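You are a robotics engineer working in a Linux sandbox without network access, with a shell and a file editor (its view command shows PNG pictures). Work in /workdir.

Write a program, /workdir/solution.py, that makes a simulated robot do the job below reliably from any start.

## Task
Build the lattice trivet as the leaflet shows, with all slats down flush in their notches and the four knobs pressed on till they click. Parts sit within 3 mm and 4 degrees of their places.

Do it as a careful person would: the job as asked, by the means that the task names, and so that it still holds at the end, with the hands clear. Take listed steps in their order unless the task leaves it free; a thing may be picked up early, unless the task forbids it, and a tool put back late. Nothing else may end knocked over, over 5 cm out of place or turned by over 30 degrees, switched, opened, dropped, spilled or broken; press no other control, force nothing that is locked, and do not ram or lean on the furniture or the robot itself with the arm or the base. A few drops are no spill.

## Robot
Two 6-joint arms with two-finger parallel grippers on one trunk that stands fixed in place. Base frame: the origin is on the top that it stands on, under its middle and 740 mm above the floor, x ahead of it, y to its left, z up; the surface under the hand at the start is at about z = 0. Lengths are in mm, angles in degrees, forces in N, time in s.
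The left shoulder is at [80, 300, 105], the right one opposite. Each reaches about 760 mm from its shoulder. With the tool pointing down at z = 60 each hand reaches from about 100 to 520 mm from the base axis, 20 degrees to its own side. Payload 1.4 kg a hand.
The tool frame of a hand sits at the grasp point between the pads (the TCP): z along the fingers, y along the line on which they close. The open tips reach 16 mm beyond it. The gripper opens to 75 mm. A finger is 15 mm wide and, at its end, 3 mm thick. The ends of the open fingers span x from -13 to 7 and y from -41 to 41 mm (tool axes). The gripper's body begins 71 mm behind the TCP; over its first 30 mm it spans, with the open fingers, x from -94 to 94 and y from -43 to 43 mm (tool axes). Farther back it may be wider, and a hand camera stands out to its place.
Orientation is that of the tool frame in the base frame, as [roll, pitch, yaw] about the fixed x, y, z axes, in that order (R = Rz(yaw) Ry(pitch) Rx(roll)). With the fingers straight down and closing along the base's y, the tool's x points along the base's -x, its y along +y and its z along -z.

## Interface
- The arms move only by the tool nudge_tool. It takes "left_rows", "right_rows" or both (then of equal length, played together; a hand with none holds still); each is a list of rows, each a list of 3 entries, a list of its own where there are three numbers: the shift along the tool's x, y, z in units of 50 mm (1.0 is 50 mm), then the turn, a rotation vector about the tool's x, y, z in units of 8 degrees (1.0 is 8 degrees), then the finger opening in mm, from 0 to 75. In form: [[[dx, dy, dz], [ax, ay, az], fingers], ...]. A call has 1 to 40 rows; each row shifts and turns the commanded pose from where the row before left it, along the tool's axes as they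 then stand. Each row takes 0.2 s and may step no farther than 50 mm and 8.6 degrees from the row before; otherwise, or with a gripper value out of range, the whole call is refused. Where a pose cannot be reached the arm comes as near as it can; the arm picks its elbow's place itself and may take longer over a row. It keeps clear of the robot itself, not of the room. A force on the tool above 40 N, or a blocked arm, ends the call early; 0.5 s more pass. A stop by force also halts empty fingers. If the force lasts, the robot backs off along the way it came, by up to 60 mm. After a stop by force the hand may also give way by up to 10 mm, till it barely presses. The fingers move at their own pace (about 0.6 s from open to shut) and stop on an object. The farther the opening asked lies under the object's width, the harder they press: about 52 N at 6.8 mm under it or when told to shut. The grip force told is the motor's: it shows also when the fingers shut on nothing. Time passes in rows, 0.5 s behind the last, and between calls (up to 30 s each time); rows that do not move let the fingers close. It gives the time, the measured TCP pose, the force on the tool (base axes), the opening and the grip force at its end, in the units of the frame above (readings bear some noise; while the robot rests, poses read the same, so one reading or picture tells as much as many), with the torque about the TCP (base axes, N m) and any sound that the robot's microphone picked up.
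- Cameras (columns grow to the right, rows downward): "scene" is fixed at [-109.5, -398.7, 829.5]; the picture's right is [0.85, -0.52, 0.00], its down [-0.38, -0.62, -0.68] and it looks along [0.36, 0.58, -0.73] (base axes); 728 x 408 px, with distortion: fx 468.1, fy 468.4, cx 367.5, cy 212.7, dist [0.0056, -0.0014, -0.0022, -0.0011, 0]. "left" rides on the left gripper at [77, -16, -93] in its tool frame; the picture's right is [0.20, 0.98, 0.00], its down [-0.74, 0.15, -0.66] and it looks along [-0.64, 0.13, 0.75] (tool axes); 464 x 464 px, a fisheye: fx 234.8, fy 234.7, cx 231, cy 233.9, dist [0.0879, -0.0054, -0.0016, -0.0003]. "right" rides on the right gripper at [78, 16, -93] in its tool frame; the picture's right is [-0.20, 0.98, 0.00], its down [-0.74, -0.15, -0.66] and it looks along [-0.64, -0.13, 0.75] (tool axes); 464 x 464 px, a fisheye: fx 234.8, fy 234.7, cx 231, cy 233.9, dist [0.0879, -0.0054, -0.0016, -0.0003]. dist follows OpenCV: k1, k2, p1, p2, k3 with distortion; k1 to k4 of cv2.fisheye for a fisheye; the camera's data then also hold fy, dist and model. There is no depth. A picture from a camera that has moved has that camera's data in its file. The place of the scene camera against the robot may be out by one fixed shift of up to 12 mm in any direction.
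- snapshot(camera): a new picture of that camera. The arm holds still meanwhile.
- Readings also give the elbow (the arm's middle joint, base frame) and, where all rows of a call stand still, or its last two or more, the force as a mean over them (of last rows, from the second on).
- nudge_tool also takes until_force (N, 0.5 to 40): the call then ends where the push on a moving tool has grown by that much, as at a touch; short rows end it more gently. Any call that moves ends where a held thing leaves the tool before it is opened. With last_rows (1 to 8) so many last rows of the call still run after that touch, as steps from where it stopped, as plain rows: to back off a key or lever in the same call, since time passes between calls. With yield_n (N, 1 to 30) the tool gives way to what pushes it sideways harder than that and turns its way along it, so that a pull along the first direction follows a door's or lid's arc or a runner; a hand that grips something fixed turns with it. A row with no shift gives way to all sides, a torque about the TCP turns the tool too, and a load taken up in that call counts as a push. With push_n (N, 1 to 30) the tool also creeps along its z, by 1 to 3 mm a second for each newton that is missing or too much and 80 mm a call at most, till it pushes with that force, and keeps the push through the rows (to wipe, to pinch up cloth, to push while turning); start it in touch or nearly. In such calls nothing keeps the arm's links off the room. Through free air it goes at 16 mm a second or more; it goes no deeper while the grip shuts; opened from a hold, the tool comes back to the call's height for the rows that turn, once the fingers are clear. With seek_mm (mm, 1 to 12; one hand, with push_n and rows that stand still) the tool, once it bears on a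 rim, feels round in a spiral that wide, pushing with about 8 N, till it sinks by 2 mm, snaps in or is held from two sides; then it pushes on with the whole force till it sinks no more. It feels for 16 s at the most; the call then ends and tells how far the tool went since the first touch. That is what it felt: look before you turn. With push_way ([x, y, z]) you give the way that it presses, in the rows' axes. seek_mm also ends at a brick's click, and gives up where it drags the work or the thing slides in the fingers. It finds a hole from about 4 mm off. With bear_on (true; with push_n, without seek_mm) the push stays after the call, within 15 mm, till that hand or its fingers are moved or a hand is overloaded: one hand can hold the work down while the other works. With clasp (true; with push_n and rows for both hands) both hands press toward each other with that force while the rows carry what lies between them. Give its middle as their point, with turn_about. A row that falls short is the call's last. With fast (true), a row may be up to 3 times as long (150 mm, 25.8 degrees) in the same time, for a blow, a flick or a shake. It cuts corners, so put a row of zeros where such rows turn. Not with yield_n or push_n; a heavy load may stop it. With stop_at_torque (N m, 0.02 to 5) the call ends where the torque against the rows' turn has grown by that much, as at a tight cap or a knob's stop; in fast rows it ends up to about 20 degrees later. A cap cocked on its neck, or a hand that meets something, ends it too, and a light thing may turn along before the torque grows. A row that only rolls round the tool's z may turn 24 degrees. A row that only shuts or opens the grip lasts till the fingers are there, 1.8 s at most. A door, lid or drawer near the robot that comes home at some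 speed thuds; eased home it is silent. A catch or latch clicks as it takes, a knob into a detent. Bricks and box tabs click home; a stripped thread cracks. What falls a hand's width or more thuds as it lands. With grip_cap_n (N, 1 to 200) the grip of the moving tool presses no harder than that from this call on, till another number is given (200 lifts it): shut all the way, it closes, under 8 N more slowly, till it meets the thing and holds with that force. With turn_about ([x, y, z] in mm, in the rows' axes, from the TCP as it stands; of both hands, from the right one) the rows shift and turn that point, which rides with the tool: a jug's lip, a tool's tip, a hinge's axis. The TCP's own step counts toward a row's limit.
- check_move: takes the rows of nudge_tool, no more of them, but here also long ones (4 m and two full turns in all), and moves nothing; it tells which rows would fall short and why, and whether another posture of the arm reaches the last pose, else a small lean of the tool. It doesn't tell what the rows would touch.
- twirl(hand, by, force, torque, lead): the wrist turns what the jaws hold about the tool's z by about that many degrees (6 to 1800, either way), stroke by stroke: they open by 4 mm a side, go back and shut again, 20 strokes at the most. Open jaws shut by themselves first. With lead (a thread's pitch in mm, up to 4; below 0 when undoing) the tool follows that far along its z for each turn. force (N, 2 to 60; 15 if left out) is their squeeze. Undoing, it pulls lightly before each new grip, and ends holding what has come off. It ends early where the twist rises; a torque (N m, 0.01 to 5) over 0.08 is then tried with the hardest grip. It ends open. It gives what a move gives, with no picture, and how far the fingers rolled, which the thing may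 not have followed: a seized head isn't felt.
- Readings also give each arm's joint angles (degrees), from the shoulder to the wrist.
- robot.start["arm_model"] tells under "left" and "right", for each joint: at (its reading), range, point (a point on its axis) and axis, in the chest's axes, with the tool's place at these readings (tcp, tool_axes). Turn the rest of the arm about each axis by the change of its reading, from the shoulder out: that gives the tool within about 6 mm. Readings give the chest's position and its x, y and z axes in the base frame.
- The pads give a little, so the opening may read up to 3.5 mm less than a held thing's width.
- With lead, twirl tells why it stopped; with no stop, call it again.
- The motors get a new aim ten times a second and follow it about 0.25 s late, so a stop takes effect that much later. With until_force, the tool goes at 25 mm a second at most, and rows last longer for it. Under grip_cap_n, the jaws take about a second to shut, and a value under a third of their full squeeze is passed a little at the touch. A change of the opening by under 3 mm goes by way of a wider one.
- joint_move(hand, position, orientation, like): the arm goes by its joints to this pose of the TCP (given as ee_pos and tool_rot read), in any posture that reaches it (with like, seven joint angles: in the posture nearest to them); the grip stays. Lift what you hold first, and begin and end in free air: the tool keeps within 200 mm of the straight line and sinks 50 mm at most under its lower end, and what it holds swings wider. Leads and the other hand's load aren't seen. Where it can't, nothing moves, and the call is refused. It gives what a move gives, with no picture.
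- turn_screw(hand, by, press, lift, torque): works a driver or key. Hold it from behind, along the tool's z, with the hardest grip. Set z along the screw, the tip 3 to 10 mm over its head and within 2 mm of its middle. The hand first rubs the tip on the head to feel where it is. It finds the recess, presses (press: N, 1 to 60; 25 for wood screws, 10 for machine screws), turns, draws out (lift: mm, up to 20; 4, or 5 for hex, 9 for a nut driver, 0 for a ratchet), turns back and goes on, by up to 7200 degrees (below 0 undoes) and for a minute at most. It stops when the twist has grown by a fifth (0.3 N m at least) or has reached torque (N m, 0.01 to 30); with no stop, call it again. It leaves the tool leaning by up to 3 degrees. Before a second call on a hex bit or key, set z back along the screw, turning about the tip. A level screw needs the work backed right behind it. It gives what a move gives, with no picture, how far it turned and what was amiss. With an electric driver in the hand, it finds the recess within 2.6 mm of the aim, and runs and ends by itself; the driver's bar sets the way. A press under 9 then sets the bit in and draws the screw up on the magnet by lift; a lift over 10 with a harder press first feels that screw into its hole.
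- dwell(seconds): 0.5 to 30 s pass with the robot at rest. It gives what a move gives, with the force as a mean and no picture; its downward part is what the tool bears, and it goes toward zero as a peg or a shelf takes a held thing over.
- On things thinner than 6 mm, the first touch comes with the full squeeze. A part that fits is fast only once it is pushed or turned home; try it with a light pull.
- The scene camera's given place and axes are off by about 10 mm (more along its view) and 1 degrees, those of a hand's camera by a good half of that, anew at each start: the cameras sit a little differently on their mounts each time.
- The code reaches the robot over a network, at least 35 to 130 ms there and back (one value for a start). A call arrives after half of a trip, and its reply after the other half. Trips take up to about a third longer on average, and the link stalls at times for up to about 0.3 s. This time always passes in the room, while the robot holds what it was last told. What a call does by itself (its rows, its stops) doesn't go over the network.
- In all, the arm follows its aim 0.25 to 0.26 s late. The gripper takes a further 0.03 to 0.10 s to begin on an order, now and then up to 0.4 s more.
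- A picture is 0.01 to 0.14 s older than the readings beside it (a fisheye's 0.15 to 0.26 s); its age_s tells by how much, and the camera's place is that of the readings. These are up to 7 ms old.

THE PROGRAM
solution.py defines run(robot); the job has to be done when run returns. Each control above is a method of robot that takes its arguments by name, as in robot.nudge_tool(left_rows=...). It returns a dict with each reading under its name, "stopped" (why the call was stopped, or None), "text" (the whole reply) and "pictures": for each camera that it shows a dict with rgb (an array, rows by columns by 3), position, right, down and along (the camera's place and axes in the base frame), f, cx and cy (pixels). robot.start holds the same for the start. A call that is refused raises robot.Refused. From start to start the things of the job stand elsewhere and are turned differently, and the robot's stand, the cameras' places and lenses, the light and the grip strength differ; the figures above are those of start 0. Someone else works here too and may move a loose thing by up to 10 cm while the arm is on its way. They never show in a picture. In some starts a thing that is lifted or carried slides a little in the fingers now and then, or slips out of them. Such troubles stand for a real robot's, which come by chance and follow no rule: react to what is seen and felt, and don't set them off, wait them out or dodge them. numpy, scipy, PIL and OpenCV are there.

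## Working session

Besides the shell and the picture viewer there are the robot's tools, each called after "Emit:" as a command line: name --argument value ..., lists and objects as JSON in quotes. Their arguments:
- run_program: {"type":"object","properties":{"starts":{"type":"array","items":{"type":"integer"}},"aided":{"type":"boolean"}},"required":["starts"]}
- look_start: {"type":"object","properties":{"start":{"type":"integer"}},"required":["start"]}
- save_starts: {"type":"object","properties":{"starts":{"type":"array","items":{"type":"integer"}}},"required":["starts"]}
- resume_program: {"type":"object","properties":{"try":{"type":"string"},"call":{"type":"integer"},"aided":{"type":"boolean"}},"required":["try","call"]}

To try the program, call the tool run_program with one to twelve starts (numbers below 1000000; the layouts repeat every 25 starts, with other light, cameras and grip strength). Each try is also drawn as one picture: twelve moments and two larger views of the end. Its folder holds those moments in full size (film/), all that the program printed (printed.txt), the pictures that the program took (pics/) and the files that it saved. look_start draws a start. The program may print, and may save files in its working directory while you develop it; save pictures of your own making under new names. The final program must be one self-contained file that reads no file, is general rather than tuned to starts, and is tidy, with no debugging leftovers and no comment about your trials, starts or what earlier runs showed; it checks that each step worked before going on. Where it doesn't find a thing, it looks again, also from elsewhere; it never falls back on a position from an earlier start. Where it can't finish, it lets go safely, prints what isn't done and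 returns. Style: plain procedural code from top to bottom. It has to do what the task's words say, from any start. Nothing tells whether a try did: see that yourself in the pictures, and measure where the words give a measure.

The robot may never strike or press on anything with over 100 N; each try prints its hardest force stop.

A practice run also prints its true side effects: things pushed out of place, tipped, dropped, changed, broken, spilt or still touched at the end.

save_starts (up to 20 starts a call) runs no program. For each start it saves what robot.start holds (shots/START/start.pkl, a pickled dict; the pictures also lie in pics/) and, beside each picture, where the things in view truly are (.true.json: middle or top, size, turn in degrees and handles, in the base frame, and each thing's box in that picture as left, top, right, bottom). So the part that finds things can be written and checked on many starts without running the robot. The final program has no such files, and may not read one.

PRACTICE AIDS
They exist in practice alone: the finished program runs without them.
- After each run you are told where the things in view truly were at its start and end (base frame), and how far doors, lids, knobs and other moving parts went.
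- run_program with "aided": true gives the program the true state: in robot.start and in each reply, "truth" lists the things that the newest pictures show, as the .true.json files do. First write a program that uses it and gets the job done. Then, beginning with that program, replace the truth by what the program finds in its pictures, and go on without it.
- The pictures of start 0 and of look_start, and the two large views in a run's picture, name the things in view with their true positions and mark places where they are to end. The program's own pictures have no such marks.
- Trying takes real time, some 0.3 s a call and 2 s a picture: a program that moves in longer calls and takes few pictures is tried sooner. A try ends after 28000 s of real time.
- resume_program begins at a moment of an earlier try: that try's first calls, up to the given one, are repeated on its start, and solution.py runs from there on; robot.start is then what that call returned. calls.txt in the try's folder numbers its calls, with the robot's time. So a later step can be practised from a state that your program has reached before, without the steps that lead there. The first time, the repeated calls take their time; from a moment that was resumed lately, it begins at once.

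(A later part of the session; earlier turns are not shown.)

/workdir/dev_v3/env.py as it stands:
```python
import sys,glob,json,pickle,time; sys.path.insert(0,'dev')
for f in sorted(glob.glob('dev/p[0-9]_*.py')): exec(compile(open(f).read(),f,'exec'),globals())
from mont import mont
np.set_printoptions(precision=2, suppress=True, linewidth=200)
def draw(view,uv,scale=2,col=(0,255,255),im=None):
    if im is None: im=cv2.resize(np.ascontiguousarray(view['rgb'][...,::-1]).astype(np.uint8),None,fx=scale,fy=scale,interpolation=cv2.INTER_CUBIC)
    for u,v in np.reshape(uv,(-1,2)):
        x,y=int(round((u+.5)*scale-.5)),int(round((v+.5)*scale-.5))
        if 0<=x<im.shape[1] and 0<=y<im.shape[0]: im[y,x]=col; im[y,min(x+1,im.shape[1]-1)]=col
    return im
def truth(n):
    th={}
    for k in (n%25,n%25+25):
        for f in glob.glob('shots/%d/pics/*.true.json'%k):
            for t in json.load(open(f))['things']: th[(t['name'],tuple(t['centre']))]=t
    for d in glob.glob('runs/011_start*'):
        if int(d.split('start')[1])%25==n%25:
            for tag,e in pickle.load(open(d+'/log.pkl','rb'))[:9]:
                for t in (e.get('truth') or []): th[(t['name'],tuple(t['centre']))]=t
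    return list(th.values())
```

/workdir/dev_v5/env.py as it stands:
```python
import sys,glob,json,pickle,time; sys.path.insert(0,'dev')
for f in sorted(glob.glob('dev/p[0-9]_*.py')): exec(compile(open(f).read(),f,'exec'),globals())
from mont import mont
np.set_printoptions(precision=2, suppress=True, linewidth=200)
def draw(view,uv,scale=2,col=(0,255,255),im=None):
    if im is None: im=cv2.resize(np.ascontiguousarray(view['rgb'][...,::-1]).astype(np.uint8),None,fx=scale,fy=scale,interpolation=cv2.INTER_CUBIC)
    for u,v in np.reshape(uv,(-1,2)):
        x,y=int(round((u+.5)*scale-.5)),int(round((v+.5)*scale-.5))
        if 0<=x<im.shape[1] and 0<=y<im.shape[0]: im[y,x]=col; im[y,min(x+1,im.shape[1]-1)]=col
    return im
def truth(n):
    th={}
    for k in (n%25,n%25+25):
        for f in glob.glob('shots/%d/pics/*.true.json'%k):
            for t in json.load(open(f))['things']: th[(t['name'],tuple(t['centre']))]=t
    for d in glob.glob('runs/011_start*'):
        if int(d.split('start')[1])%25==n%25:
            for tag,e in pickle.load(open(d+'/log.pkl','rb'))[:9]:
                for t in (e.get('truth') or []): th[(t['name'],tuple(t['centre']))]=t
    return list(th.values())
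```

Emit:
run_program --starts '[200,201,202,203,204,205,206,213,216,218,222,223]' --aided true

```text
start 200: the program ran to its end; ended at 173 s after 80 calls; force stops 0; side effects: none; picture: runs/022_start200/film.png
truly, at the start (base frame, mm): trivet frame middle [246.0, 233.0, 18.0], turned -95.0 degrees; long slat middle [111.0, 503.0, 10.0], turned -90.0 degrees; long slat middle [175.0, 542.0, 10.0], turned -104.0 degrees; long slat middle [259.0, 546.0, 10.0], turned -80.0 degrees; long slat middle [313.0, 512.0, 10.0], turned -90.0 degrees; short slat middle [238.0, -76.0, 10.0], turned -3.0 degrees; short slat middle [272.0, 66.0, 10.0], turned 6.0 degrees; short slat middle [272.0, 12.0, 10.0], turned -1.0 degrees; short slat middle [272.0, -138.0, 10.0], turned -4.0 degrees; short slat middle [258.0, -28.0, 10.0], turned -5.0 degrees; corner knob middle [435.0, 531.0, 11.0], turned 125.0 degrees; corner knob middle [434.0, 429.0, 11.0], turned 57.0 degrees; corner knob middle [359.0, 482.0, 11.0], turned 67.0 degrees; corner knob middle [349.0, 429.0, 11.0], turned 111.0 degrees; tall glass middle [618.0, -279.0, 75.0], turned -70.0 degrees; art brush middle [627.0, -261.0, 125.0], turned 25.0 degrees
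truly, at the end (base frame, mm): trivet frame middle [246.0, 233.0, 18.0], turned -95.0 degrees; long slat middle [111.0, 503.0, 10.0], turned -90.0 degrees; long slat middle [299.0, 228.0, 18.0], turned 85.0 degrees; long slat middle [259.0, 546.0, 10.0], turned -80.0 degrees; long slat middle [313.0, 512.0, 10.0], turned -90.0 degrees; short slat middle [238.0, -76.0, 10.0], turned -3.0 degrees; short slat middle [272.0, 66.0, 10.0], turned 6.0 degrees; short slat middle [272.0, 12.0, 10.0], turned -1.0 degrees; short slat middle [272.0, -138.0, 10.0], turned -4.0 degrees; short slat middle [258.0, -28.0, 10.0], turned -5.0 degrees; corner knob middle [435.0, 531.0, 11.0], turned 125.0 degrees; corner knob middle [434.0, 429.0, 11.0], turned 57.0 degrees; corner knob middle [359.0, 482.0, 11.0], turned 67.0 degrees; corner knob middle [349.0, 429.0, 11.0], turned 111.0 degrees

start 201: the program ran to its end; ended at 83 s after 42 calls; force stops 0; side effects: tv short1 is still touched; picture: runs/022_start201/film.png
truly, at the start (base frame, mm): trivet frame middle [322.0, 195.0, 18.0], turned -137.0 degrees; long slat middle [394.0, 498.0, 10.0], turned -157.0 degrees; long slat middle [508.0, 470.0, 10.0], turned -126.0 degrees; long slat middle [530.0, 378.0, 10.0], turned -132.0 degrees; long slat middle [600.0, 384.0, 10.0], turned -131.0 degrees; short slat middle [108.0, 6.0, 10.0], turned -43.0 degrees; short slat middle [219.0, 68.0, 10.0], turned -48.0 degrees; short slat middle [208.0, 34.0, 10.0], turned -45.0 degrees; short slat middle [170.0, -158.0, 10.0], turned -40.0 degrees; short slat middle [214.0, -39.0, 10.0], turned -52.0 degrees; corner knob middle [712.0, 337.0, 11.0], turned 34.0 degrees; corner knob middle [613.0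, 330.0, 11.0], turned 47.0 degrees; corner knob middle [583.0, 291.0, 11.0], turned 44.0 degrees; corner knob middle [548.0, 235.0, 11.0], turned 52.0 degrees; art brush middle [258.0, -416.0, 125.0], turned -20.0 degrees; art brush middle [261.0, -429.0, 126.0], turned -17.0 degrees
truly, at the end (base frame, mm): trivet frame middle [322.0, 195.0, 18.0], turned -137.0 degrees; long slat middle [394.0, 498.0, 10.0], turned -157.0 degrees; long slat middle [508.0, 470.0, 10.0], turned -126.0 degrees; long slat middle [530.0, 378.0, 10.0], turned -132.0 degrees; long slat middle [600.0, 384.0, 10.0], turned -131.0 degrees; short slat middle [108.0, 6.0, 10.0], turned -43.0 degrees; short slat middle [251.0, 334.0, 79.0], turned 39.0 degrees; short slat middle [208.0, 34.0, 10.0], turned -45.0 degrees; short slat middle [170.0, -158.0, 10.0], turned -40.0 degrees; short slat middle [214.0, -39.0, 10.0], turned -52.0 degrees; corner knob middle [712.0, 337.0, 11.0], turned 34.0 degrees; corner knob middle [613.0, 330.0, 11.0], turned 47.0 degrees; corner knob middle [583.0, 291.0, 11.0], turned 44.0 degrees; corner knob middle [548.0, 235.0, 11.0], turned 52.0 degrees; art brush middle [258.0, -416.0, 125.0], turned -20.0 degrees; art brush middle [261.0, -429.0, 126.0], turned -17.0 degrees

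start 202: the program ran to its end; ended at 84 s after 43 calls; force stops 0; side effects: none; picture: runs/022_start202/film.png
truly, at the start (base frame, mm): trivet frame middle [344.0, 180.0, 18.0], turned -132.0 degrees; long slat middle [398.0, 487.0, 10.0], turned -134.0 degrees; long slat middle [481.0, 457.0, 10.0], turned -121.0 degrees; long slat middle [521.0, 406.0, 10.0], turned -137.0 degrees; long slat middle [583.0, 384.0, 10.0], turned -137.0 degrees; short slat middle [140.0, -15.0, 10.0], turned -39.0 degrees; short slat middle [243.0, 56.0, 10.0], turned -43.0 degrees; short slat middle [212.0, 16.0, 10.0], turned -41.0 degrees; short slat middle [129.0, -105.0, 10.0], turned -60.0 degrees; short slat middle [177.0, 3.0, 10.0], turned -45.0 degrees; corner knob middle [683.0, 353.0, 11.0], turned 28.0 degrees; corner knob middle [672.0, 302.0, 11.0], turned 52.0 degrees; corner knob middle [612.0, 300.0, 11.0], turned 62.0 degrees; corner knob middle [528.0, 231.0, 11.0], turned 35.0 degrees; tall glass middle [240.0, -422.0, 75.0], turned -115.0 degrees; leaflet middle [629.0, 38.0, 133.0], turned -126.0 degrees
truly, at the end (base frame, mm): trivet frame middle [344.0, 180.0, 18.0], turned -132.0 degrees; long slat middle [398.0, 487.0, 10.0], turned -134.0 degrees; long slat middle [481.0, 457.0, 10.0], turned -121.0 degrees; long slat middle [521.0, 406.0, 10.0], turned -137.0 degrees; long slat middle [583.0, 384.0, 10.0], turned -137.0 degrees; short slat middle [140.0, -15.0, 10.0], turned -39.0 degrees; short slat middle [244.0, 56.0, 10.0], turned -42.0 degrees; short slat middle [184.0, 15.0, 6.0], turned -43.0 degrees; short slat middle [129.0, -105.0, 10.0], turned -60.0 degrees; short slat middle [174.0, 0.0, 10.0],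 turned -43.0 degrees; corner knob middle [683.0, 353.0, 11.0], turned 28.0 degrees; corner knob middle [672.0, 302.0, 11.0], turned 52.0 degrees; corner knob middle [612.0, 300.0, 11.0], turned 62.0 degrees; corner knob middle [528.0, 231.0, 11.0], turned 35.0 degrees; art brush middle [258.0, -416.0, 125.0], turned -20.0 degrees; art brush middle [261.0, -429.0, 126.0], turned -17.0 degrees

start 203: the program ran to its end; ended at 269 s after 126 calls; force stops 0; side effects: none; picture: runs/022_start203/film.png
truly, at the start (base frame, mm): trivet frame middle [235.0, 223.0, 18.0], turned -87.0 degrees; long slat middle [140.0, 540.0, 10.0], turned -66.0 degrees; long slat middle [230.0, 521.0, 10.0], turned -85.0 degrees; long slat middle [278.0, 521.0, 10.0], turned -87.0 degrees; long slat middle [407.0, 467.0, 10.0], turned -86.0 degrees; short slat middle [241.0, -68.0, 10.0], turned 8.0 degrees; short slat middle [266.0, 54.0, 10.0], turned 1.0 degrees; short slat middle [256.0, 10.0, 10.0], turned 0.0 degrees; short slat middle [153.0, -129.0, 10.0], turned -1.0 degrees; short slat middle [280.0, -23.0, 10.0], turned -1.0 degrees; corner knob middle [449.0, 514.0, 11.0], turned 80.0 degrees; corner knob middle [332.0, 520.0, 11.0], turned 90.0 degrees; corner knob middle [454.0, 460.0, 11.0], turned 120.0 degrees; corner knob middle [359.0, 454.0, 11.0], turned 107.0 degrees; tall glass middle [618.0, -279.0, 75.0], turned -70.0 degrees; art brush middle [627.0, -261.0, 125.0], turned 25.0 degrees
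truly, at the end (base frame, mm): trivet frame middle [235.0, 223.0, 18.0], turned -87.0 degrees; long slat middle [140.0, 540.0, 10.0], turned -66.0 degrees; long slat middle [230.0, 521.0, 10.0], turned -85.0 degrees; long slat middle [278.0, 521.0, 10.0], turned -87.0 degrees; long slat middle [407.0, 467.0, 10.0], turned -86.0 degrees; short slat middle [241.0, -68.0, 10.0], turned 8.0 degrees; short slat middle [266.0, 54.0, 10.0], turned 1.0 degrees; short slat middle [231.0, 299.0, 18.0], turned 3.0 degrees; short slat middle [153.0, -129.0, 10.0], turned -1.0 degrees; short slat middle [280.0, -23.0, 10.0], turned -1.0 degrees; corner knob middle [449.0, 514.0, 11.0], turned 80.0 degrees; corner knob middle [332.0, 520.0, 11.0], turned 90.0 degrees; corner knob middle [454.0, 460.0, 11.0], turned 120.0 degrees; corner knob middle [359.0, 454.0, 11.0], turned 107.0 degrees

start 204: the program ran to its end; ended at 83 s after 42 calls; force stops 0; side effects: tv long0 is still touched; picture: runs/022_start204/film.png
truly, at the start (base frame, mm): trivet frame middle [375.0, 175.0, 18.0], turned -137.0 degrees; long slat middle [381.0, 410.0, 10.0], turned -149.0 degrees; long slat middle [517.0, 452.0, 10.0], turned -131.0 degrees; long slat middle [530.0, 410.0, 10.0], turned -134.0 degrees; long slat middle [601.0, 403.0, 10.0], turned -138.0 degrees; short slat middle [70.0, 54.0, 10.0], turned -51.0 degrees; short slat middle [262.0, 47.0, 10.0], turned -48.0 degrees; short slat middle [220.0, 17.0, 10.0], turned -39.0 degrees; short slat middle [209.0, -154.0, 10.0], turned -12.0 degrees; short slat middle [177.0, 3.0, 10.0], turned -45.0 degrees; corner knob middle [636.0, 367.0, 11.0], turned 22.0 degrees; corner knob middle [685.0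, 253.0, 11.0], turned 48.0 degrees; corner knob middle [578.0, 308.0, 11.0], turned 41.0 degrees; corner knob middle [485.0, 299.0, 11.0], turned 26.0 degrees; art brush middle [258.0, -416.0, 125.0], turned -20.0 degrees; art brush middle [261.0, -429.0, 126.0], turned -17.0 degrees
truly, at the end (base frame, mm): trivet frame middle [375.0, 175.0, 18.0], turned -137.0 degrees; long slat middle [348.0, 414.0, 77.0], turned -159.0 degrees; long slat middle [517.0, 452.0, 10.0], turned -131.0 degrees; long slat middle [530.0, 410.0, 10.0], turned -134.0 degrees; long slat middle [601.0, 403.0, 10.0], turned -138.0 degrees; short slat middle [70.0, 54.0, 10.0], turned -51.0 degrees; short slat middle [262.0, 47.0, 10.0], turned -48.0 degrees; short slat middle [220.0, 17.0, 10.0], turned -39.0 degrees; short slat middle [209.0, -154.0, 10.0], turned -12.0 degrees; short slat middle [177.0, 3.0, 10.0], turned -45.0 degrees; corner knob middle [636.0, 367.0, 11.0], turned 22.0 degrees; corner knob middle [685.0, 253.0, 11.0], turned 48.0 degrees; corner knob middle [578.0, 308.0, 11.0], turned 41.0 degrees; corner knob middle [485.0, 299.0, 11.0], turned 26.0 degrees; art brush middle [258.0, -416.0, 125.0], turned -20.0 degrees; art brush middle [261.0, -429.0, 126.0], turned -17.0 degrees

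start 205: the program ran to its end; ended at 276 s after 128 calls; force stops 0; side effects: none; picture: runs/022_start205/film.png
truly, at the start (base frame, mm): trivet frame middle [283.0, 131.0, 18.0], turned -81.0 degrees; long slat middle [146.0, 410.0, 10.0], turned -96.0 degrees; long slat middle [196.0, 429.0, 10.0], turned -86.0 degrees; long slat middle [270.0, 439.0, 10.0], turned -96.0 degrees; long slat middle [328.0, 423.0, 10.0], turned -89.0 degrees; short slat middle [269.0, -165.0, 10.0], turned 0.0 degrees; short slat middle [252.0, -40.0, 10.0], turned -5.0 degrees; short slat middle [270.0, -86.0, 10.0], turned 2.0 degrees; short slat middle [350.0, -249.0, 10.0], turned 1.0 degrees; short slat middle [230.0, -127.0, 10.0], turned 1.0 degrees; corner knob middle [469.0, 444.0, 11.0], turned 99.0 degrees; corner knob middle [431.0, 409.0, 11.0], turned 92.0 degrees; corner knob middle [366.0, 367.0, 11.0], turned 76.0 degrees; corner knob middle [366.0, 304.0, 11.0], turned 98.0 degrees; tall glass middle [618.0, -379.0, 75.0], turned -70.0 degrees; art brush middle [631.0, -396.0, 126.0], turned -52.0 degrees
truly, at the end (base frame, mm): trivet frame middle [283.0, 131.0, 18.0], turned -81.0 degrees; long slat middle [146.0, 410.0, 10.0], turned -96.0 degrees; long slat middle [196.0, 429.0, 10.0], turned -86.0 degrees; long slat middle [270.0, 439.0, 10.0], turned -96.0 degrees; long slat middle [328.0, 423.0, 10.0], turned -89.0 degrees; short slat middle [269.0, -165.0, 10.0], turned 0.0 degrees; short slat middle [252.0, -40.0, 10.0], turned -5.0 degrees; short slat middle [197.0, -77.0, 10.0], turned -10.0 degrees; short slat middle [350.0, -249.0, 10.0], turned 1.0 degrees; short slat middle [272.0, 206.0, 18.0], turned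 9.0 degrees; corner knob middle [469.0, 444.0, 11.0], turned 99.0 degrees; corner knob middle [431.0, 409.0, 11.0], turned 92.0 degrees; corner knob middle [366.0, 367.0, 11.0], turned 76.0 degrees; corner knob middle [366.0, 304.0, 11.0], turned 98.0 degrees; leaflet middle [540.0, 119.0, 133.0], turned -92.0 degrees

start 206: the program ran to its end; ended at 115 s after 64 calls; force stops 0; side effects: none; picture: runs/022_start206/film.png
truly, at the start (base frame, mm): trivet frame middle [289.0, 221.0, 18.0], turned -84.0 degrees; long slat middle [107.0, 492.0, 10.0], turned -74.0 degrees; long slat middle [214.0, 512.0, 10.0], turned -85.0 degrees; long slat middle [271.0, 521.0, 10.0], turned -94.0 degrees; long slat middle [327.0, 529.0, 10.0], turned -88.0 degrees; short slat middle [239.0, -77.0, 10.0], turned -3.0 degrees; short slat middle [286.0, 52.0, 10.0], turned -1.0 degrees; short slat middle [283.0, 11.0, 10.0], turned 3.0 degrees; short slat middle [300.0, -160.0, 10.0], turned -16.0 degrees; short slat middle [260.0, -36.0, 10.0], turned 1.0 degrees; corner knob middle [442.0, 543.0, 11.0], turned 76.0 degrees; corner knob middle [429.0, 387.0, 11.0], turned 56.0 degrees; corner knob middle [402.0, 466.0, 11.0], turned 59.0 degrees; corner knob middle [433.0, 298.0, 11.0], turned 120.0 degrees; tall glass middle [618.0, -279.0, 75.0], turned -70.0 degrees; art brush middle [627.0, -261.0, 125.0], turned 25.0 degrees
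truly, at the end (base frame, mm): trivet frame middle [289.0, 221.0, 18.0], turned -84.0 degrees; long slat middle [107.0, 492.0, 10.0], turned -74.0 degrees; long slat middle [214.0, 512.0, 10.0], turned -85.0 degrees; long slat middle [271.0, 521.0, 10.0], turned -94.0 degrees; long slat middle [327.0, 529.0, 10.0], turned -88.0 degrees; short slat middle [239.0, -77.0, 10.0], turned -3.0 degrees; short slat middle [286.0, 52.0, 10.0], turned -1.0 degrees; short slat middle [244.0, 0.0, 10.0], turned 3.0 degrees; short slat middle [300.0, -160.0, 10.0], turned -16.0 degrees; short slat middle [260.0, -36.0, 10.0], turned 1.0 degrees; corner knob middle [442.0, 543.0, 11.0], turned 76.0 degrees; corner knob middle [429.0, 387.0, 11.0], turned 56.0 degrees; corner knob middle [402.0, 466.0, 11.0], turned 59.0 degrees; corner knob middle [433.0, 298.0, 11.0], turned 120.0 degrees; leaflet middle [568.0, 250.0, 133.0], turned -90.0 degrees

start 213: the program ran to its end; ended at 173 s after 82 calls; force stops 0; side effects: tv long0 is still touched; picture: runs/022_start213/film.png
truly, at the start (base frame, mm): trivet frame middle [335.0, 194.0, 18.0], turned -127.0 degrees; long slat middle [457.0, 491.0, 10.0], turned -104.0 degrees; long slat middle [531.0, 416.0, 10.0], turned -135.0 degrees; long slat middle [549.0, 384.0, 10.0], turned -136.0 degrees; long slat middle [612.0, 381.0, 10.0], turned -139.0 degrees; short slat middle [103.0, 10.0, 10.0], turned -46.0 degrees; short slat middle [237.0, 53.0, 10.0], turned -43.0 degrees; short slat middle [223.0, 15.0, 10.0], turned -44.0 degrees; short slat middle [149.0, -149.0, 10.0], turned -73.0 degrees; short slat middle [190.0, -23.0, 10.0], turned -45.0 degrees; corner knob middle [728.0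, 277.0, 11.0], turned 59.0 degrees; corner knob middle [642.0, 297.0, 11.0], turned 52.0 degrees; corner knob middle [646.0, 217.0, 11.0], turned 12.0 degrees; corner knob middle [546.0, 162.0, 11.0], turned 31.0 degrees; art brush middle [258.0, -416.0, 125.0], turned -20.0 degrees; art brush middle [261.0, -429.0, 126.0], turned -17.0 degrees
truly, at the end (base frame, mm): trivet frame middle [335.0, 194.0, 18.0], turned -127.0 degrees; long slat middle [201.0, -40.0, 224.0], turned 165.0 degrees; long slat middle [531.0, 416.0, 10.0], turned -135.0 degrees; long slat middle [549.0, 384.0, 10.0], turned -136.0 degrees; long slat middle [612.0, 381.0, 10.0], turned -139.0 degrees; short slat middle [103.0, 10.0, 10.0], turned -46.0 degrees; short slat middle [237.0, 53.0, 10.0], turned -43.0 degrees; short slat middle [223.0, 15.0, 10.0], turned -44.0 degrees; short slat middle [149.0, -149.0, 10.0], turned -73.0 degrees; short slat middle [190.0, -23.0, 10.0], turned -45.0 degrees; corner knob middle [728.0, 277.0, 11.0], turned 59.0 degrees; corner knob middle [642.0, 297.0, 11.0], turned 52.0 degrees; corner knob middle [646.0, 217.0, 11.0], turned 12.0 degrees; corner knob middle [546.0, 162.0, 11.0], turned 31.0 degrees; leaflet middle [504.0, -128.0, 133.0], turned -133.0 degrees; tall glass middle [240.0, -422.0, 75.0], turned -115.0 degrees

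start 216: the program ran to its end; ended at 158 s after 79 calls; force stops 0; side effects: none; picture: runs/022_start216/film.png
truly, at the start (base frame, mm): trivet frame middle [365.0, 179.0, 18.0], turned -133.0 degrees; long slat middle [490.0, 438.0, 10.0], turned -131.0 degrees; long slat middle [390.0, 461.0, 10.0], turned -137.0 degrees; long slat middle [543.0, 390.0, 10.0], turned -144.0 degrees; long slat middle [606.0, 357.0, 10.0], turned -134.0 degrees; short slat middle [217.0, -106.0, 10.0], turned -41.0 degrees; short slat middle [256.0, 46.0, 10.0], turned -44.0 degrees; short slat middle [229.0, 13.0, 10.0], turned -47.0 degrees; short slat middle [169.0, -157.0, 10.0], turned -57.0 degrees; short slat middle [175.0, 9.0, 10.0], turned -51.0 degrees; corner knob middle [684.0, 375.0, 11.0], turned 40.0 degrees; corner knob middle [638.0, 330.0, 11.0], turned 38.0 degrees; corner knob middle [581.0, 277.0, 11.0], turned 32.0 degrees; corner knob middle [557.0, 243.0, 11.0], turned 53.0 degrees; art brush middle [258.0, -416.0, 125.0], turned -20.0 degrees; art brush middle [261.0, -429.0, 126.0], turned -17.0 degrees
truly, at the end (base frame, mm): trivet frame middle [365.0, 179.0, 18.0], turned -133.0 degrees; long slat middle [490.0, 438.0, 10.0], turned -131.0 degrees; long slat middle [405.0, 142.0, 18.0], turned -133.0 degrees; long slat middle [543.0, 390.0, 10.0], turned -144.0 degrees; long slat middle [606.0, 357.0, 10.0], turned -134.0 degrees; short slat middle [217.0, -106.0, 10.0], turned -41.0 degrees; short slat middle [256.0, 46.0, 10.0], turned -44.0 degrees; short slat middle [229.0, 13.0, 10.0], turned -47.0 degrees; short slat middle [169.0, -157.0, 10.0], turned -57.0 degrees; short slat middle [175.0, 9.0,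 10.0], turned -51.0 degrees; corner knob middle [684.0, 375.0, 11.0], turned 40.0 degrees; corner knob middle [638.0, 330.0, 11.0], turned 38.0 degrees; corner knob middle [581.0, 277.0, 11.0], turned 32.0 degrees; corner knob middle [557.0, 243.0, 11.0], turned 53.0 degrees; art brush middle [258.0, -416.0, 125.0], turned -20.0 degrees; art brush middle [261.0, -429.0, 126.0], turned -17.0 degrees

start 218: the program ran to its end; ended at 49 s after 31 calls; force stops 0; side effects: none; picture: runs/022_start218/film.png
truly, at the start (base frame, mm): trivet frame middle [245.0, 128.0, 18.0], turned -86.0 degrees; long slat middle [162.0, 442.0, 10.0], turned -96.0 degrees; long slat middle [219.0, 427.0, 10.0], turned -93.0 degrees; long slat middle [266.0, 436.0, 10.0], turned -90.0 degrees; long slat middle [302.0, 439.0, 10.0], turned -90.0 degrees; short slat middle [304.0, -176.0, 10.0], turned 2.0 degrees; short slat middle [273.0, -38.0, 10.0], turned 5.0 degrees; short slat middle [290.0, -90.0, 10.0], turned -1.0 degrees; short slat middle [175.0, -225.0, 10.0], turned 0.0 degrees; short slat middle [308.0, -131.0, 10.0], turned -6.0 degrees; corner knob middle [382.0, 482.0, 11.0], turned 90.0 degrees; corner knob middle [406.0, 401.0, 11.0], turned 108.0 degrees; corner knob middle [352.0, 360.0, 11.0], turned 107.0 degrees; corner knob middle [401.0, 281.0, 11.0], turned 113.0 degrees; art brush middle [627.0, -361.0, 125.0], turned 25.0 degrees; tall glass middle [618.0, -379.0, 75.0], turned -70.0 degrees
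truly, at the end (base frame, mm): trivet frame middle [245.0, 128.0, 18.0], turned -86.0 degrees; long slat middle [162.0, 442.0, 10.0], turned -96.0 degrees; long slat middle [219.0, 427.0, 10.0], turned -93.0 degrees; long slat middle [266.0, 436.0, 10.0], turned -90.0 degrees; long slat middle [302.0, 439.0, 10.0], turned -90.0 degrees; short slat middle [304.0, -176.0, 10.0], turned 2.0 degrees; short slat middle [273.0, -38.0, 10.0], turned 5.0 degrees; short slat middle [290.0, -90.0, 10.0], turned -1.0 degrees; short slat middle [175.0, -225.0, 10.0], turned 0.0 degrees; short slat middle [308.0, -131.0, 10.0], turned -6.0 degrees; corner knob middle [382.0, 482.0, 11.0], turned 90.0 degrees; corner knob middle [406.0, 401.0, 11.0], turned 108.0 degrees; corner knob middle [352.0, 360.0, 11.0], turned 107.0 degrees; corner knob middle [401.0, 281.0, 11.0], turned 113.0 degrees; leaflet middle [531.0, 3.0, 133.0], turned -93.0 degrees

start 222: the program ran to its end; ended at 84 s after 42 calls; force stops 0; side effects: tv short1 is still touched; picture: runs/022_start222/film.png
truly, at the start (base frame, mm): trivet frame middle [343.0, 202.0, 18.0], turned -131.0 degrees; long slat middle [380.0, 481.0, 10.0], turned -118.0 degrees; long slat middle [527.0, 424.0, 10.0], turned -137.0 degrees; long slat middle [485.0, 455.0, 10.0], turned -137.0 degrees; long slat middle [575.0, 408.0, 10.0], turned -129.0 degrees; short slat middle [147.0, -14.0, 10.0], turned -48.0 degrees; short slat middle [210.0, 93.0, 10.0], turned -48.0 degrees; short slat middle [234.0, 10.0, 10.0], turned -43.0 degrees; short slat middle [132.0, -89.0, 10.0], turned -63.0 degrees; short slat middle [185.0, 6.0, 10.0], turned -49.0 degrees; corner knob middle [713.0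, 313.0, 11.0], turned 57.0 degrees; corner knob middle [504.0, 268.0, 11.0], turned 55.0 degrees; corner knob middle [581.0, 308.0, 11.0], turned 8.0 degrees; corner knob middle [542.0, 239.0, 11.0], turned 31.0 degrees; tall glass middle [240.0, -422.0, 75.0], turned -115.0 degrees; leaflet middle [557.0, 69.0, 133.0], turned -134.0 degrees
truly, at the end (base frame, mm): trivet frame middle [343.0, 202.0, 18.0], turned -131.0 degrees; long slat middle [380.0, 481.0, 10.0], turned -118.0 degrees; long slat middle [527.0, 424.0, 10.0], turned -137.0 degrees; long slat middle [485.0, 455.0, 10.0], turned -137.0 degrees; long slat middle [575.0, 408.0, 10.0], turned -129.0 degrees; short slat middle [147.0, -14.0, 10.0], turned -48.0 degrees; short slat middle [252.0, 370.0, 78.0], turned 51.0 degrees; short slat middle [234.0, 10.0, 10.0], turned -43.0 degrees; short slat middle [132.0, -89.0, 10.0], turned -63.0 degrees; short slat middle [185.0, 6.0, 10.0], turned -49.0 degrees; corner knob middle [713.0, 313.0, 11.0], turned 57.0 degrees; corner knob middle [504.0, 268.0, 11.0], turned 55.0 degrees; corner knob middle [581.0, 308.0, 11.0], turned 8.0 degrees; corner knob middle [542.0, 239.0, 11.0], turned 31.0 degrees; art brush middle [258.0, -416.0, 125.0], turned -20.0 degrees; art brush middle [261.0, -429.0, 126.0], turned -17.0 degrees

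start 223: the program ran to its end; ended at 175 s after 85 calls; force stops 0; side effects: tv short2 is still touched; picture: runs/022_start223/film.png
truly, at the start (base frame, mm): trivet frame middle [327.0, 196.0, 18.0], turned -140.0 degrees; long slat middle [477.0, 452.0, 10.0], turned -131.0 degrees; long slat middle [507.0, 408.0, 10.0], turned -138.0 degrees; long slat middle [581.0, 409.0, 10.0], turned -135.0 degrees; long slat middle [622.0, 269.0, 10.0], turned -133.0 degrees; short slat middle [185.0, -58.0, 10.0], turned -42.0 degrees; short slat middle [204.0, 84.0, 10.0], turned -47.0 degrees; short slat middle [208.0, 34.0, 10.0], turned -45.0 degrees; short slat middle [146.0, -136.0, 10.0], turned -28.0 degrees; short slat middle [141.0, 36.0, 10.0], turned -45.0 degrees; corner knob middle [659.0, 366.0, 11.0], turned 62.0 degrees; corner knob middle [497.0, 269.0, 11.0], turned 14.0 degrees; corner knob middle [577.0, 339.0, 11.0], turned 18.0 degrees; corner knob middle [552.0, 291.0, 11.0], turned 33.0 degrees; art brush middle [258.0, -416.0, 125.0], turned -20.0 degrees; art brush middle [261.0, -429.0, 126.0], turned -17.0 degrees
truly, at the end (base frame, mm): trivet frame middle [327.0, 196.0, 18.0], turned -140.0 degrees; long slat middle [477.0, 452.0, 10.0], turned -131.0 degrees; long slat middle [507.0, 408.0, 10.0], turned -138.0 degrees; long slat middle [581.0, 409.0, 10.0], turned -135.0 degrees; long slat middle [622.0, 269.0, 10.0], turned -133.0 degrees; short slat middle [185.0, -58.0, 10.0], turned -42.0 degrees; short slat middle [204.0, 84.0, 10.0], turned -47.0 degrees; short slat middle [222.0, 4.0, 199.0], turned -22.0 degrees; short slat middle [146.0, -136.0, 10.0], turned -28.0 degrees; short slat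 middle [141.0, 36.0, 10.0], turned -45.0 degrees; corner knob middle [659.0, 366.0, 11.0], turned 62.0 degrees; corner knob middle [497.0, 269.0, 11.0], turned 14.0 degrees; corner knob middle [577.0, 339.0, 11.0], turned 18.0 degrees; corner knob middle [552.0, 291.0, 11.0], turned 33.0 degrees; leaflet middle [580.0, -9.0, 133.0], turned -126.0 degrees
```

```bash
cd /workdir; for d in runs/022_start*; do echo "== $d"; grep -h "STAGE\|NO TILT\|MEET\|HANDED\|SEEN\|TROUBLE\|part: \|STOP\|Error\|BUILT\|PUT\|TAKEN\|check" $d/log.txt | cut -c1-150; done | head -190
```

```text
== runs/022_start200
  51 c28 STAGE long side
  68 c31   SEEN long (0, '(174,538,76)', np.float64(0.8)) [0]
  73 c33   SEEN long (0, '(174,538,76)', np.float64(-0.1)) [0]
  81 c37 TAKEN long 11.2 [-1.52 -0.08 -0.89 -0.32 -0.32  0.4 ]
 100 c43 STAGED (160,561,99)
 104 c46   SEEN long (0, '(167,561,101)', np.float64(1.0)) [0, 90, 180, 270]
 109 c48   SEEN long (0, '(167,562,101)', np.float64(1.0)) [0]
 117 c52 TAKEN long 11.5 [-0.17 -0.07 -0.56 -0.   -1.04  0.35]
 163 c76 BUILT long
== runs/022_start201
  50 c31 STAGE red side
  65 c34   SEEN red (0, '(223,64,132)', np.float64(1.0)) [0]
  70 c36   SEEN red (0, '(224,64,-48)', np.float64(1.3)) [0]
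  77 c40 TAKEN red 11.0 [-1.52 -0.12 -1.1   0.05  0.05  0.06]
  83 c42 NO TILT
== runs/022_start202
  52 c31 STAGE pale side
  66 c34   SEEN pale (0, '(225,13,139)', np.float64(0.7)) [0]
  72 c36   SEEN pale (0, '(225,13,-41)', np.float64(0.8)) [0]
  80 c40 TAKEN pale 11.2 [-2.39  0.13  0.74  0.02  0.09 -0.09]
  83 c42    STOP stopped in row 8 (left hand): the held thing left the tool; the commanded pose is now the measured one
  84 c43 follow TROUBLE the move was cut short: stopped in row 8 (left hand): the held thing left the tool; the commanded pose is now the measured one
  84 c43 travel TROUBLE the move was cut short: stopped in row 8 (left hand): the held thing left the tool; the commanded pose is now the measured one
== runs/022_start203
  52 c31 STAGE pale side
  67 c34   SEEN pale (0, '(254,9,-0)', np.float64(0.7)) [0]
  72 c36   SEEN pale (0, '(254,8,-1)', np.float64(0.7)) [0]
  80 c40 TAKEN pale 10.7 [-1.65  0.09  0.66  0.2   0.72  0.1 ]
 100 c46 STAGED (416,118,-87)
 105 c49   SEEN pale (90, '(420,124,93)', np.float64(-0.9)) [0, 90, 180, 270]
 146 c71   SEEN pale (90, '(419,124,93)', np.float64(-0.6)) [0, 90, 180, 270]
 153 c74   SEEN pale (90, '(421,124,93)', np.float64(-0.2)) [0, 90, 180, 270]
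 158 c76   SEEN pale (270, '(421,124,-87)', np.float64(-0.5)) [90, 270]
 166 c80 TAKEN pale 18.9 [-1.23 -0.18  0.13  0.01 -0.75  0.15]
 166 c80 MEET [340.7   65.48 240.04] [ 0.86  0.07 -0.5 ] [301.52 -25.   110.36] [-0.31  0.85 -0.42]
 194 c90 HANDED to right 11.4
 211 c97 PUT
 224 c102   SEEN pale (0, '(124,65,104)', np.float64(2.4)) [0, 90, 180, 270]
 229 c104   SEEN pale (0, '(124,64,-76)', np.float64(3.5)) [0]
 236 c108 TAKEN pale 10.9 [-0.17  0.12  0.39 -0.12 -0.56  0.01]
 260 c122 BUILT pale
== runs/022_start204
  51 c31 STAGE long side
  66 c34   SEEN long (0, '(389,412,31)', np.float64(-3.2)) [0]
  72 c36   SEEN long (0, '(390,411,31)', np.float64(-2.1)) [0]
  79 c40 TAKEN long 11.5 [-1.16 -0.01  0.81 -0.54  0.01  0.34]
  83 c42 NO TILT
== runs/022_start205
  53 c31 STAGE pale back
  68 c34   SEEN pale (0, '(257,-89,1)', np.float64(-0.4)) [0]
  74 c36   SEEN pale (0, '(257,-88,1)', np.float64(0.4)) [0]
  82 c40 TAKEN pale 11.2 [-0.71 -0.24 -1.4   0.18  0.4   0.59]
 102 c47 PUT
 144 c69   SEEN pale (0, '(485,417,45)', np.float64(-2.6)) [0]
 148 c71   SEEN pale (0, '(484,416,45)', np.float64(-3.1)) [0]
 156 c75 TAKEN pale 11.0 [-0.29  0.43  0.45  0.03 -0.7  -0.08]
 156 c75 MEET [201.97  40.9  180.67] [-0.03 -0.98 -0.19] [264.67  -5.66 270.16] [0.02 0.98 0.18]
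 187 c85 HANDED to right 11.0
 210 c95 PUT
 216 c97 STAGED (268,-84,171)
 223 c100   SEEN pale (0, '(218,-129,1)', np.float64(0.3)) [0, 90, 180, 270]
 228 c102   SEEN pale (0, '(217,-128,1)', np.float64(0.4)) [0]
 235 c106 TAKEN pale 11.0 [-1.19  0.08 -2.37  0.02  0.62  0.1 ]
 267 c124 BUILT pale
== runs/022_start206
  50 c31 STAGE pale back
  65 c34   SEEN pale (0, '(292,11,3)', np.float64(-1.4)) [0]
  70 c36   SEEN pale (0, '(292,10,3)', np.float64(-0.7)) [0]
  77 c40 TAKEN pale 11.0 [1.77 0.3  3.98 0.06 2.43 0.16]
  92 c47 PUT
 115 c64 survey TROUBLE the right camera does not show the frame
== runs/022_start213
  50 c31 STAGE long back
  68 c34   SEEN long (0, '(458,500,77)', np.float64(-0.9)) [0]
  72 c36   SEEN long (0, '(458,499,76)', np.float64(-0.3)) [0]
  80 c40 TAKEN long 11.1 [ 1.48  0.02  3.41  0.15 -0.52  0.12]
  97 c47 PUT
 132 c66   SEEN long (0, '(451,502,27)', np.float64(-0.8)) [0]
 137 c68   SEEN long (0, '(451,502,27)', np.float64(-0.4)) [0]
 145 c72 TAKEN long 11.2 [ 0.24 -0.07 -0.46 -0.44  0.02  0.14]
 145 c72 MEET [184.36 -22.21 233.3 ] [-0.15 -0.99  0.03] [281.94 -66.83 300.14] [0.21 0.98 0.02]
 172 c82 HANDED to right 11.2
 172 c82 put_down TROUBLE there is no free spot on the table
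== runs/022_start216
  51 c31 STAGE long side
  67 c34   SEEN long (0, '(394,463,43)', np.float64(-1.7)) [0]
  72 c36   SEEN long (0, '(394,463,43)', np.float64(-1.4)) [0]
  80 c40 TAKEN long 11.3 [ 0.37 -0.13  1.78  0.08  0.51  0.02]
  98 c46 STAGED (381,463,57)
 102 c49   SEEN long (0, '(391,453,59)', np.float64(-1.1)) [0, 90, 180, 270]
 107 c51   SEEN long (0, '(391,453,59)', np.float64(-1.2)) [0]
 115 c55 TAKEN long 10.9 [-0.18 -0.03  1.67 -0.16 -0.34 -0.12]
 149 c75 BUILT long
== runs/022_start218
  49 c31 STAGE pale side
  49 c31 plan_fetch TROUBLE no pale part is in sight and within reach
== runs/022_start222
  52 c31 STAGE red side
  65 c34   SEEN red (0, '(203,91,132)', np.float64(1.7)) [0]
  70 c36   SEEN red (0, '(201,90,-48)', np.float64(1.0)) [0]
  78 c40 TAKEN red 11.3 [-0.01  0.21 -0.62  0.27  0.12 -0.51]
  84 c42 NO TILT
== runs/022_start223
  51 c31 STAGE pale back
  65 c34   SEEN pale (0, '(209,30,135)', np.float64(1.1)) [0]
  70 c36   SEEN pale (0, '(208,31,-45)', np.float64(1.2)) [0]
  78 c40 TAKEN pale 11.2 [ 1.33  0.16 -0.26  0.04  0.61 -0.28]
  96 c47 PUT
 134 c69   SEEN pale (0, '(257,333,39)', np.float64(0.6)) [0]
 140 c71   SEEN pale (0, '(257,332,39)', np.float64(0.5)) [0]
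 147 c75 TAKEN pale 11.3 [ 0.31 -0.02 -0.81  0.07 -0.17  0.03]
 147 c75 MEET [210.7   19.44 171.03] [ 0.01 -0.99 -0.12] [246.01 -19.01 276.94] [-0.01  0.99  0.12]
 175 c85 HANDED to right 11.2
 175 c85 put_down TROUBLE there is no free spot on the table
```

```bash
cd /workdir; cat dev/rl.py; tail -32 runs/022_start206/log.txt | cut -c1-170 | head -24; ls runs/022_start213/m*.png | tail -2; python3 - <<'E'
import cv2,glob,numpy as np
ims=[cv2.imread(sorted(glob.glob('runs/022_start%d/m*.png'%s))[-1]) for s in (213,223,206)]
cv2.imwrite('dev/a.png',np.hstack(ims))
E
```

```text
# load a run's views
exec(open('dev/env.py').read())
class Run:
    def __init__(s,d):
        s.d='runs/'+d; s.LOG=pickle.load(open(s.d+'/log.pkl','rb'))
        s.states=[e for t,e in s.LOG if t=='state']; s.fits={}
        for t,e in s.LOG:
            if t=='fit': s.fits.setdefault(e['view']['id'],[]).append(e)
    def cell(s,i):
        c=[e for e in s.states if e['id']<=i]; return (c[-1] if c else s.states[0])['cell']
    def view(s,i,name='left'):
        v=dict(s.fits[i][0]['view']); v['rgb']=cv2.imread(s.d+'/v%04d.png'%i)[...,::-1].copy(); v['arm']=a=s.cell(i)[v.get('name',name)]
        v['open']=open_pixels(v,a['camera'],v['opening']); v['classes'],v['bright']=colour_classes(v); return v
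  80 c43       fit v43 n372 hits 107 share 0.82 [ 0.03  0.29  0.22 -0.04 -0.26 -0.14]
  80 c43       fit v43 n372 hits 88 share 0.66 [-0.22  0.59  0.7  -0.07 -0.95  0.41]
  85 c44    move 11 z39 miss [-0.61 -0.44 -0.19 -0.03  0.    0.19] F [0.0, -1.7, -0.4] w 11.0
  88 c45    move 5 z25 miss [-1.87  1.08  5.05 -0.19  0.58  0.27] F [-0.7, -0.2, 2.1] w 11.0
  92 c47    move 8 z88 miss [-0.95  0.6   0.5  -0.16  0.28  0.18] F [0.9, 0.7, -1.5] w 27.9
  92 c47    parts l(222,520,95)0.77 l(112,500,108)0.71 l(280,532,85)0.71 l(335,540,92)0.62 p(255,-2,2)1.19 p(250,-80,178)0.88 p(268,-38,0)0.86 r(298,52,178)0.92 r(312,-16
  92 c47 PUT
  98 c49    move 17 z376 miss [-2.29  0.92  5.39  0.12 -1.15 -0.  ] F [-0.3, -0.7, 0.4] w 27.9
 102 c51    move 12 z150 miss [-1.27 -1.79 -1.5  -0.76  0.27 -0.1 ] F [-1.4, -0.1, -0.1] w 75.3
 105 c54    move 8 z150 miss [-2.12 -2.02 -1.   -0.42  0.09  0.3 ] F [-2.9, -1.3, -2.5] w 75.3
 108 c57    move 7 z150 miss [ 0.58  1.33 -1.5  -0.22 -0.01  0.  ] F [0.9, 0.8, 0.2] w 75.3
 112 c60    move 10 z150 miss [ 0.64 -1.05 -1.5  -0.19  0.08 -0.1 ] F [-0.6, -2.2, -1.3] w 75.3
 115 c63    move 10 z150 miss [ 1.54  0.83 -1.1  -0.32  0.01 -0.4 ] F [0.3, 0.9, -0.3] w 75.3
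 115 c64       fit v52 n166 hits 151 share 0.91 [-0.22 -0.44  0.99  0.02  0.26 -0.36]
 115 c64 survey TROUBLE the right camera does not show the frame
 115 c64 Traceback (most recent call last):
  File "solution.py", line 1892, in run
    (main if 'main' in globals() else _run)(Spy(robot))
    ~~~~~~~~~~~~~~~~~~~~~~~~~~~~~~~~~~~~~~~^^^^^^^^^^^^
  File "solution.py", line 1917, in main
    survey(cell, cell['right'])
    ~~~~~~^^^^^^^^^^^^^^^^^^^^^
  File "solution.py", line 1821, in g
    r = f(*a, **k)
runs/022_start213/m0061.png
runs/022_start213/m0066.png
```

View /workdir/dev/a.png

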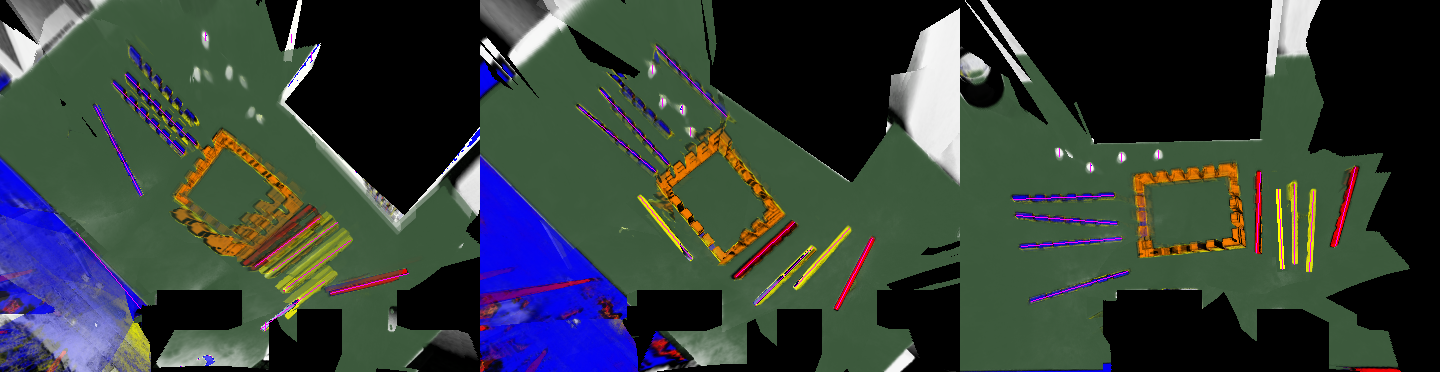

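```bash
cd /workdir; grep -n "KNOWN" runs/022_start*/log.txt | grep right | cut -c1-220; grep -B12 "KNOWN right" runs/022_start213/log.txt | cut -c1-150 | grep "fit\|KNOWN"; echo; grep -B12 "KNOWN right" runs/022_start223/log.txt | cut -c1-150 | grep "fit\|KNOWN"; echo; grep -B12 "KNOWN right" runs/022_start205/log.txt | cut -c1-150 | grep "fit\|KNOWN"; echo; grep -l "KNOWN right" runs/01[5-9]*/log.txt runs/02[01]*/log.txt | wc -l;  grep -h "does not show" runs/01[5-9]*/log.txt runs/02[01]*/log.txt | wc -l; ls runs/022_start213/v*.png | tr '\n' ' '
```

```text
runs/022_start203/log.txt:80: 131 c66 KNOWN right [-0.67  0.39 -0.37  1.29 -0.62  3.36 -0.01  0.13  0.11] cam [ 8.72  6.57 -2.99  0.05 -0.38  0.49] frame (236,226,-88) leaflet (488,148,1) cpu 4.4
runs/022_start205/log.txt:68: 127 c64 KNOWN right [ 1.62  0.45 -0.71 -1.87  1.72  1.24  0.17 -0.04 -0.37] cam [ 2.37 -2.59  7.73 -0.57  0.07  0.78] frame (271,128,-82) leaflet (432,120,-1) cpu 5.7
runs/022_start213/log.txt:63: 118 c61 KNOWN right [-1.72  0.25 -0.56  1.53 -3.67  2.64 -0.12  0.24  0.1 ] cam [-1.41 -2.52  5.12  0.22  0.11  0.31] frame (339,199,53) leaflet (440,-56,-42) cpu 4.3
runs/022_start223/log.txt:66: 120 c64 KNOWN right [ 0.02 -0.5   0.68 -0.6  -0.73  0.11  0.23 -0.28 -0.04] cam [-4.14 -5.75  9.68 -0.57 -0.16  0.69] frame (327,193,40) leaflet (500,42,-35) cpu 4.4
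 118 c61       fit v52 n166 hits 160 share 0.96 [ 0.36 -0.63  0.78 -0.22 -0.11 -0.31]
 118 c61       fit v61 n1401 hits 292 share 0.47 [ 9.98  2.49 -1.52  0.52 -1.34 -0.01]
 118 c61 KNOWN right [-1.72  0.25 -0.56  1.53 -3.67  2.64 -0.12  0.24  0.1 ] cam [-1.41 -2.52  5.12  0.22  0.11  0.31] frame (339,199,53) leaflet (440

 120 c64       fit v52 n166 hits 160 share 0.96 [-0.44 -0.7   2.42  0.57  0.16 -0.69]
 120 c64       fit v64 n1400 hits 604 share 0.75 [ 9.26  4.75 -1.79  1.33 -0.95 -0.24]
 120 c64 KNOWN right [ 0.02 -0.5   0.68 -0.6  -0.73  0.11  0.23 -0.28 -0.04] cam [-4.14 -5.75  9.68 -0.57 -0.16  0.69] frame (327,193,40) leaflet (500

 127 c64       fit v52 n166 hits 153 share 0.92 [-0.86 -1.08  2.04  0.57 -0.07 -0.78]
 127 c64       fit v55 n1409 hits 627 share 0.75 [ 5.61 -1.04  5.38 -0.93 -0.54 -0.01]
 127 c64       fit v58 n1415 hits 764 share 0.73 [-0.28  1.65  0.18 -0.43  0.01  0.38]
 127 c64       fit v61 n1422 hits 732 share 0.73 [-3.07  4.38 -0.99  0.31  0.82  0.74]
 127 c64       fit v64 n1412 hits 744 share 0.68 [-1.12  2.49  0.26 -0.14  0.4   0.11]
 127 c64 KNOWN right [ 1.62  0.45 -0.71 -1.87  1.72  1.24  0.17 -0.04 -0.37] cam [ 2.37 -2.59  7.73 -0.57  0.07  0.78] frame (271,128,-82) leaflet (43

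31
20
runs/022_start213/v0007.png runs/022_start213/v0010.png runs/022_start213/v0013.png runs/022_start213/v0016.png runs/022_start213/v0019.png runs/022_start213/v0022.png runs/022_start213/v0025.png runs/022_start213/v0028.png runs/022_start213/v0031.png runs/022_start213/v0034.png runs/022_start213/v0036.png runs/022_start213/v0040.png runs/022_start213/v0043.png runs/022_start213/v0052.png runs/022_start213/v0055.png runs/022_start213/v0058.png runs/022_start213/v0061.png runs/022_start213/v0066.png runs/022_start213/v0068.png runs/022_start213/v0072.png 
```

```bash
cd /workdir; grep -c "does not show" runs/01[5-9]*/log.txt runs/02[01]*/log.txt | grep -v ":0"; grep -h "does not show" runs/01[5-9]*/log.txt runs/02[01]*/log.txt | cut -c10-100 | sort | uniq -c | sort -rn | head -5; python3 - <<'E'
import cv2,numpy as np
ims=[cv2.imread('runs/022_start213/v%04d.png'%i) for i in (55,58,61)]
im2=[cv2.imread('runs/022_start206/v%04d.png'%i) for i in (58,61,64)]
cv2.imwrite('dev/a.png',np.vstack([np.hstack(ims),np.hstack(im2)]))
E
```

```text
runs/015_start0/log.txt:2
runs/015_start1/log.txt:2
runs/015_start21/log.txt:4
runs/015_start7/log.txt:2
runs/015_start8/log.txt:2
runs/016_start11/log.txt:2
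runs/016_start12/log.txt:2
runs/016_start22/log.txt:2
runs/020_start42/log.txt:2
      7  survey TROUBLE the left camera does not show the frame
      3  survey TROUBLE the right camera does not show the frame
      3  long part: the left camera does not show the frame
      2  knob part: the left camera does not show the frame
      1  red part: the right camera does not show the frame
```

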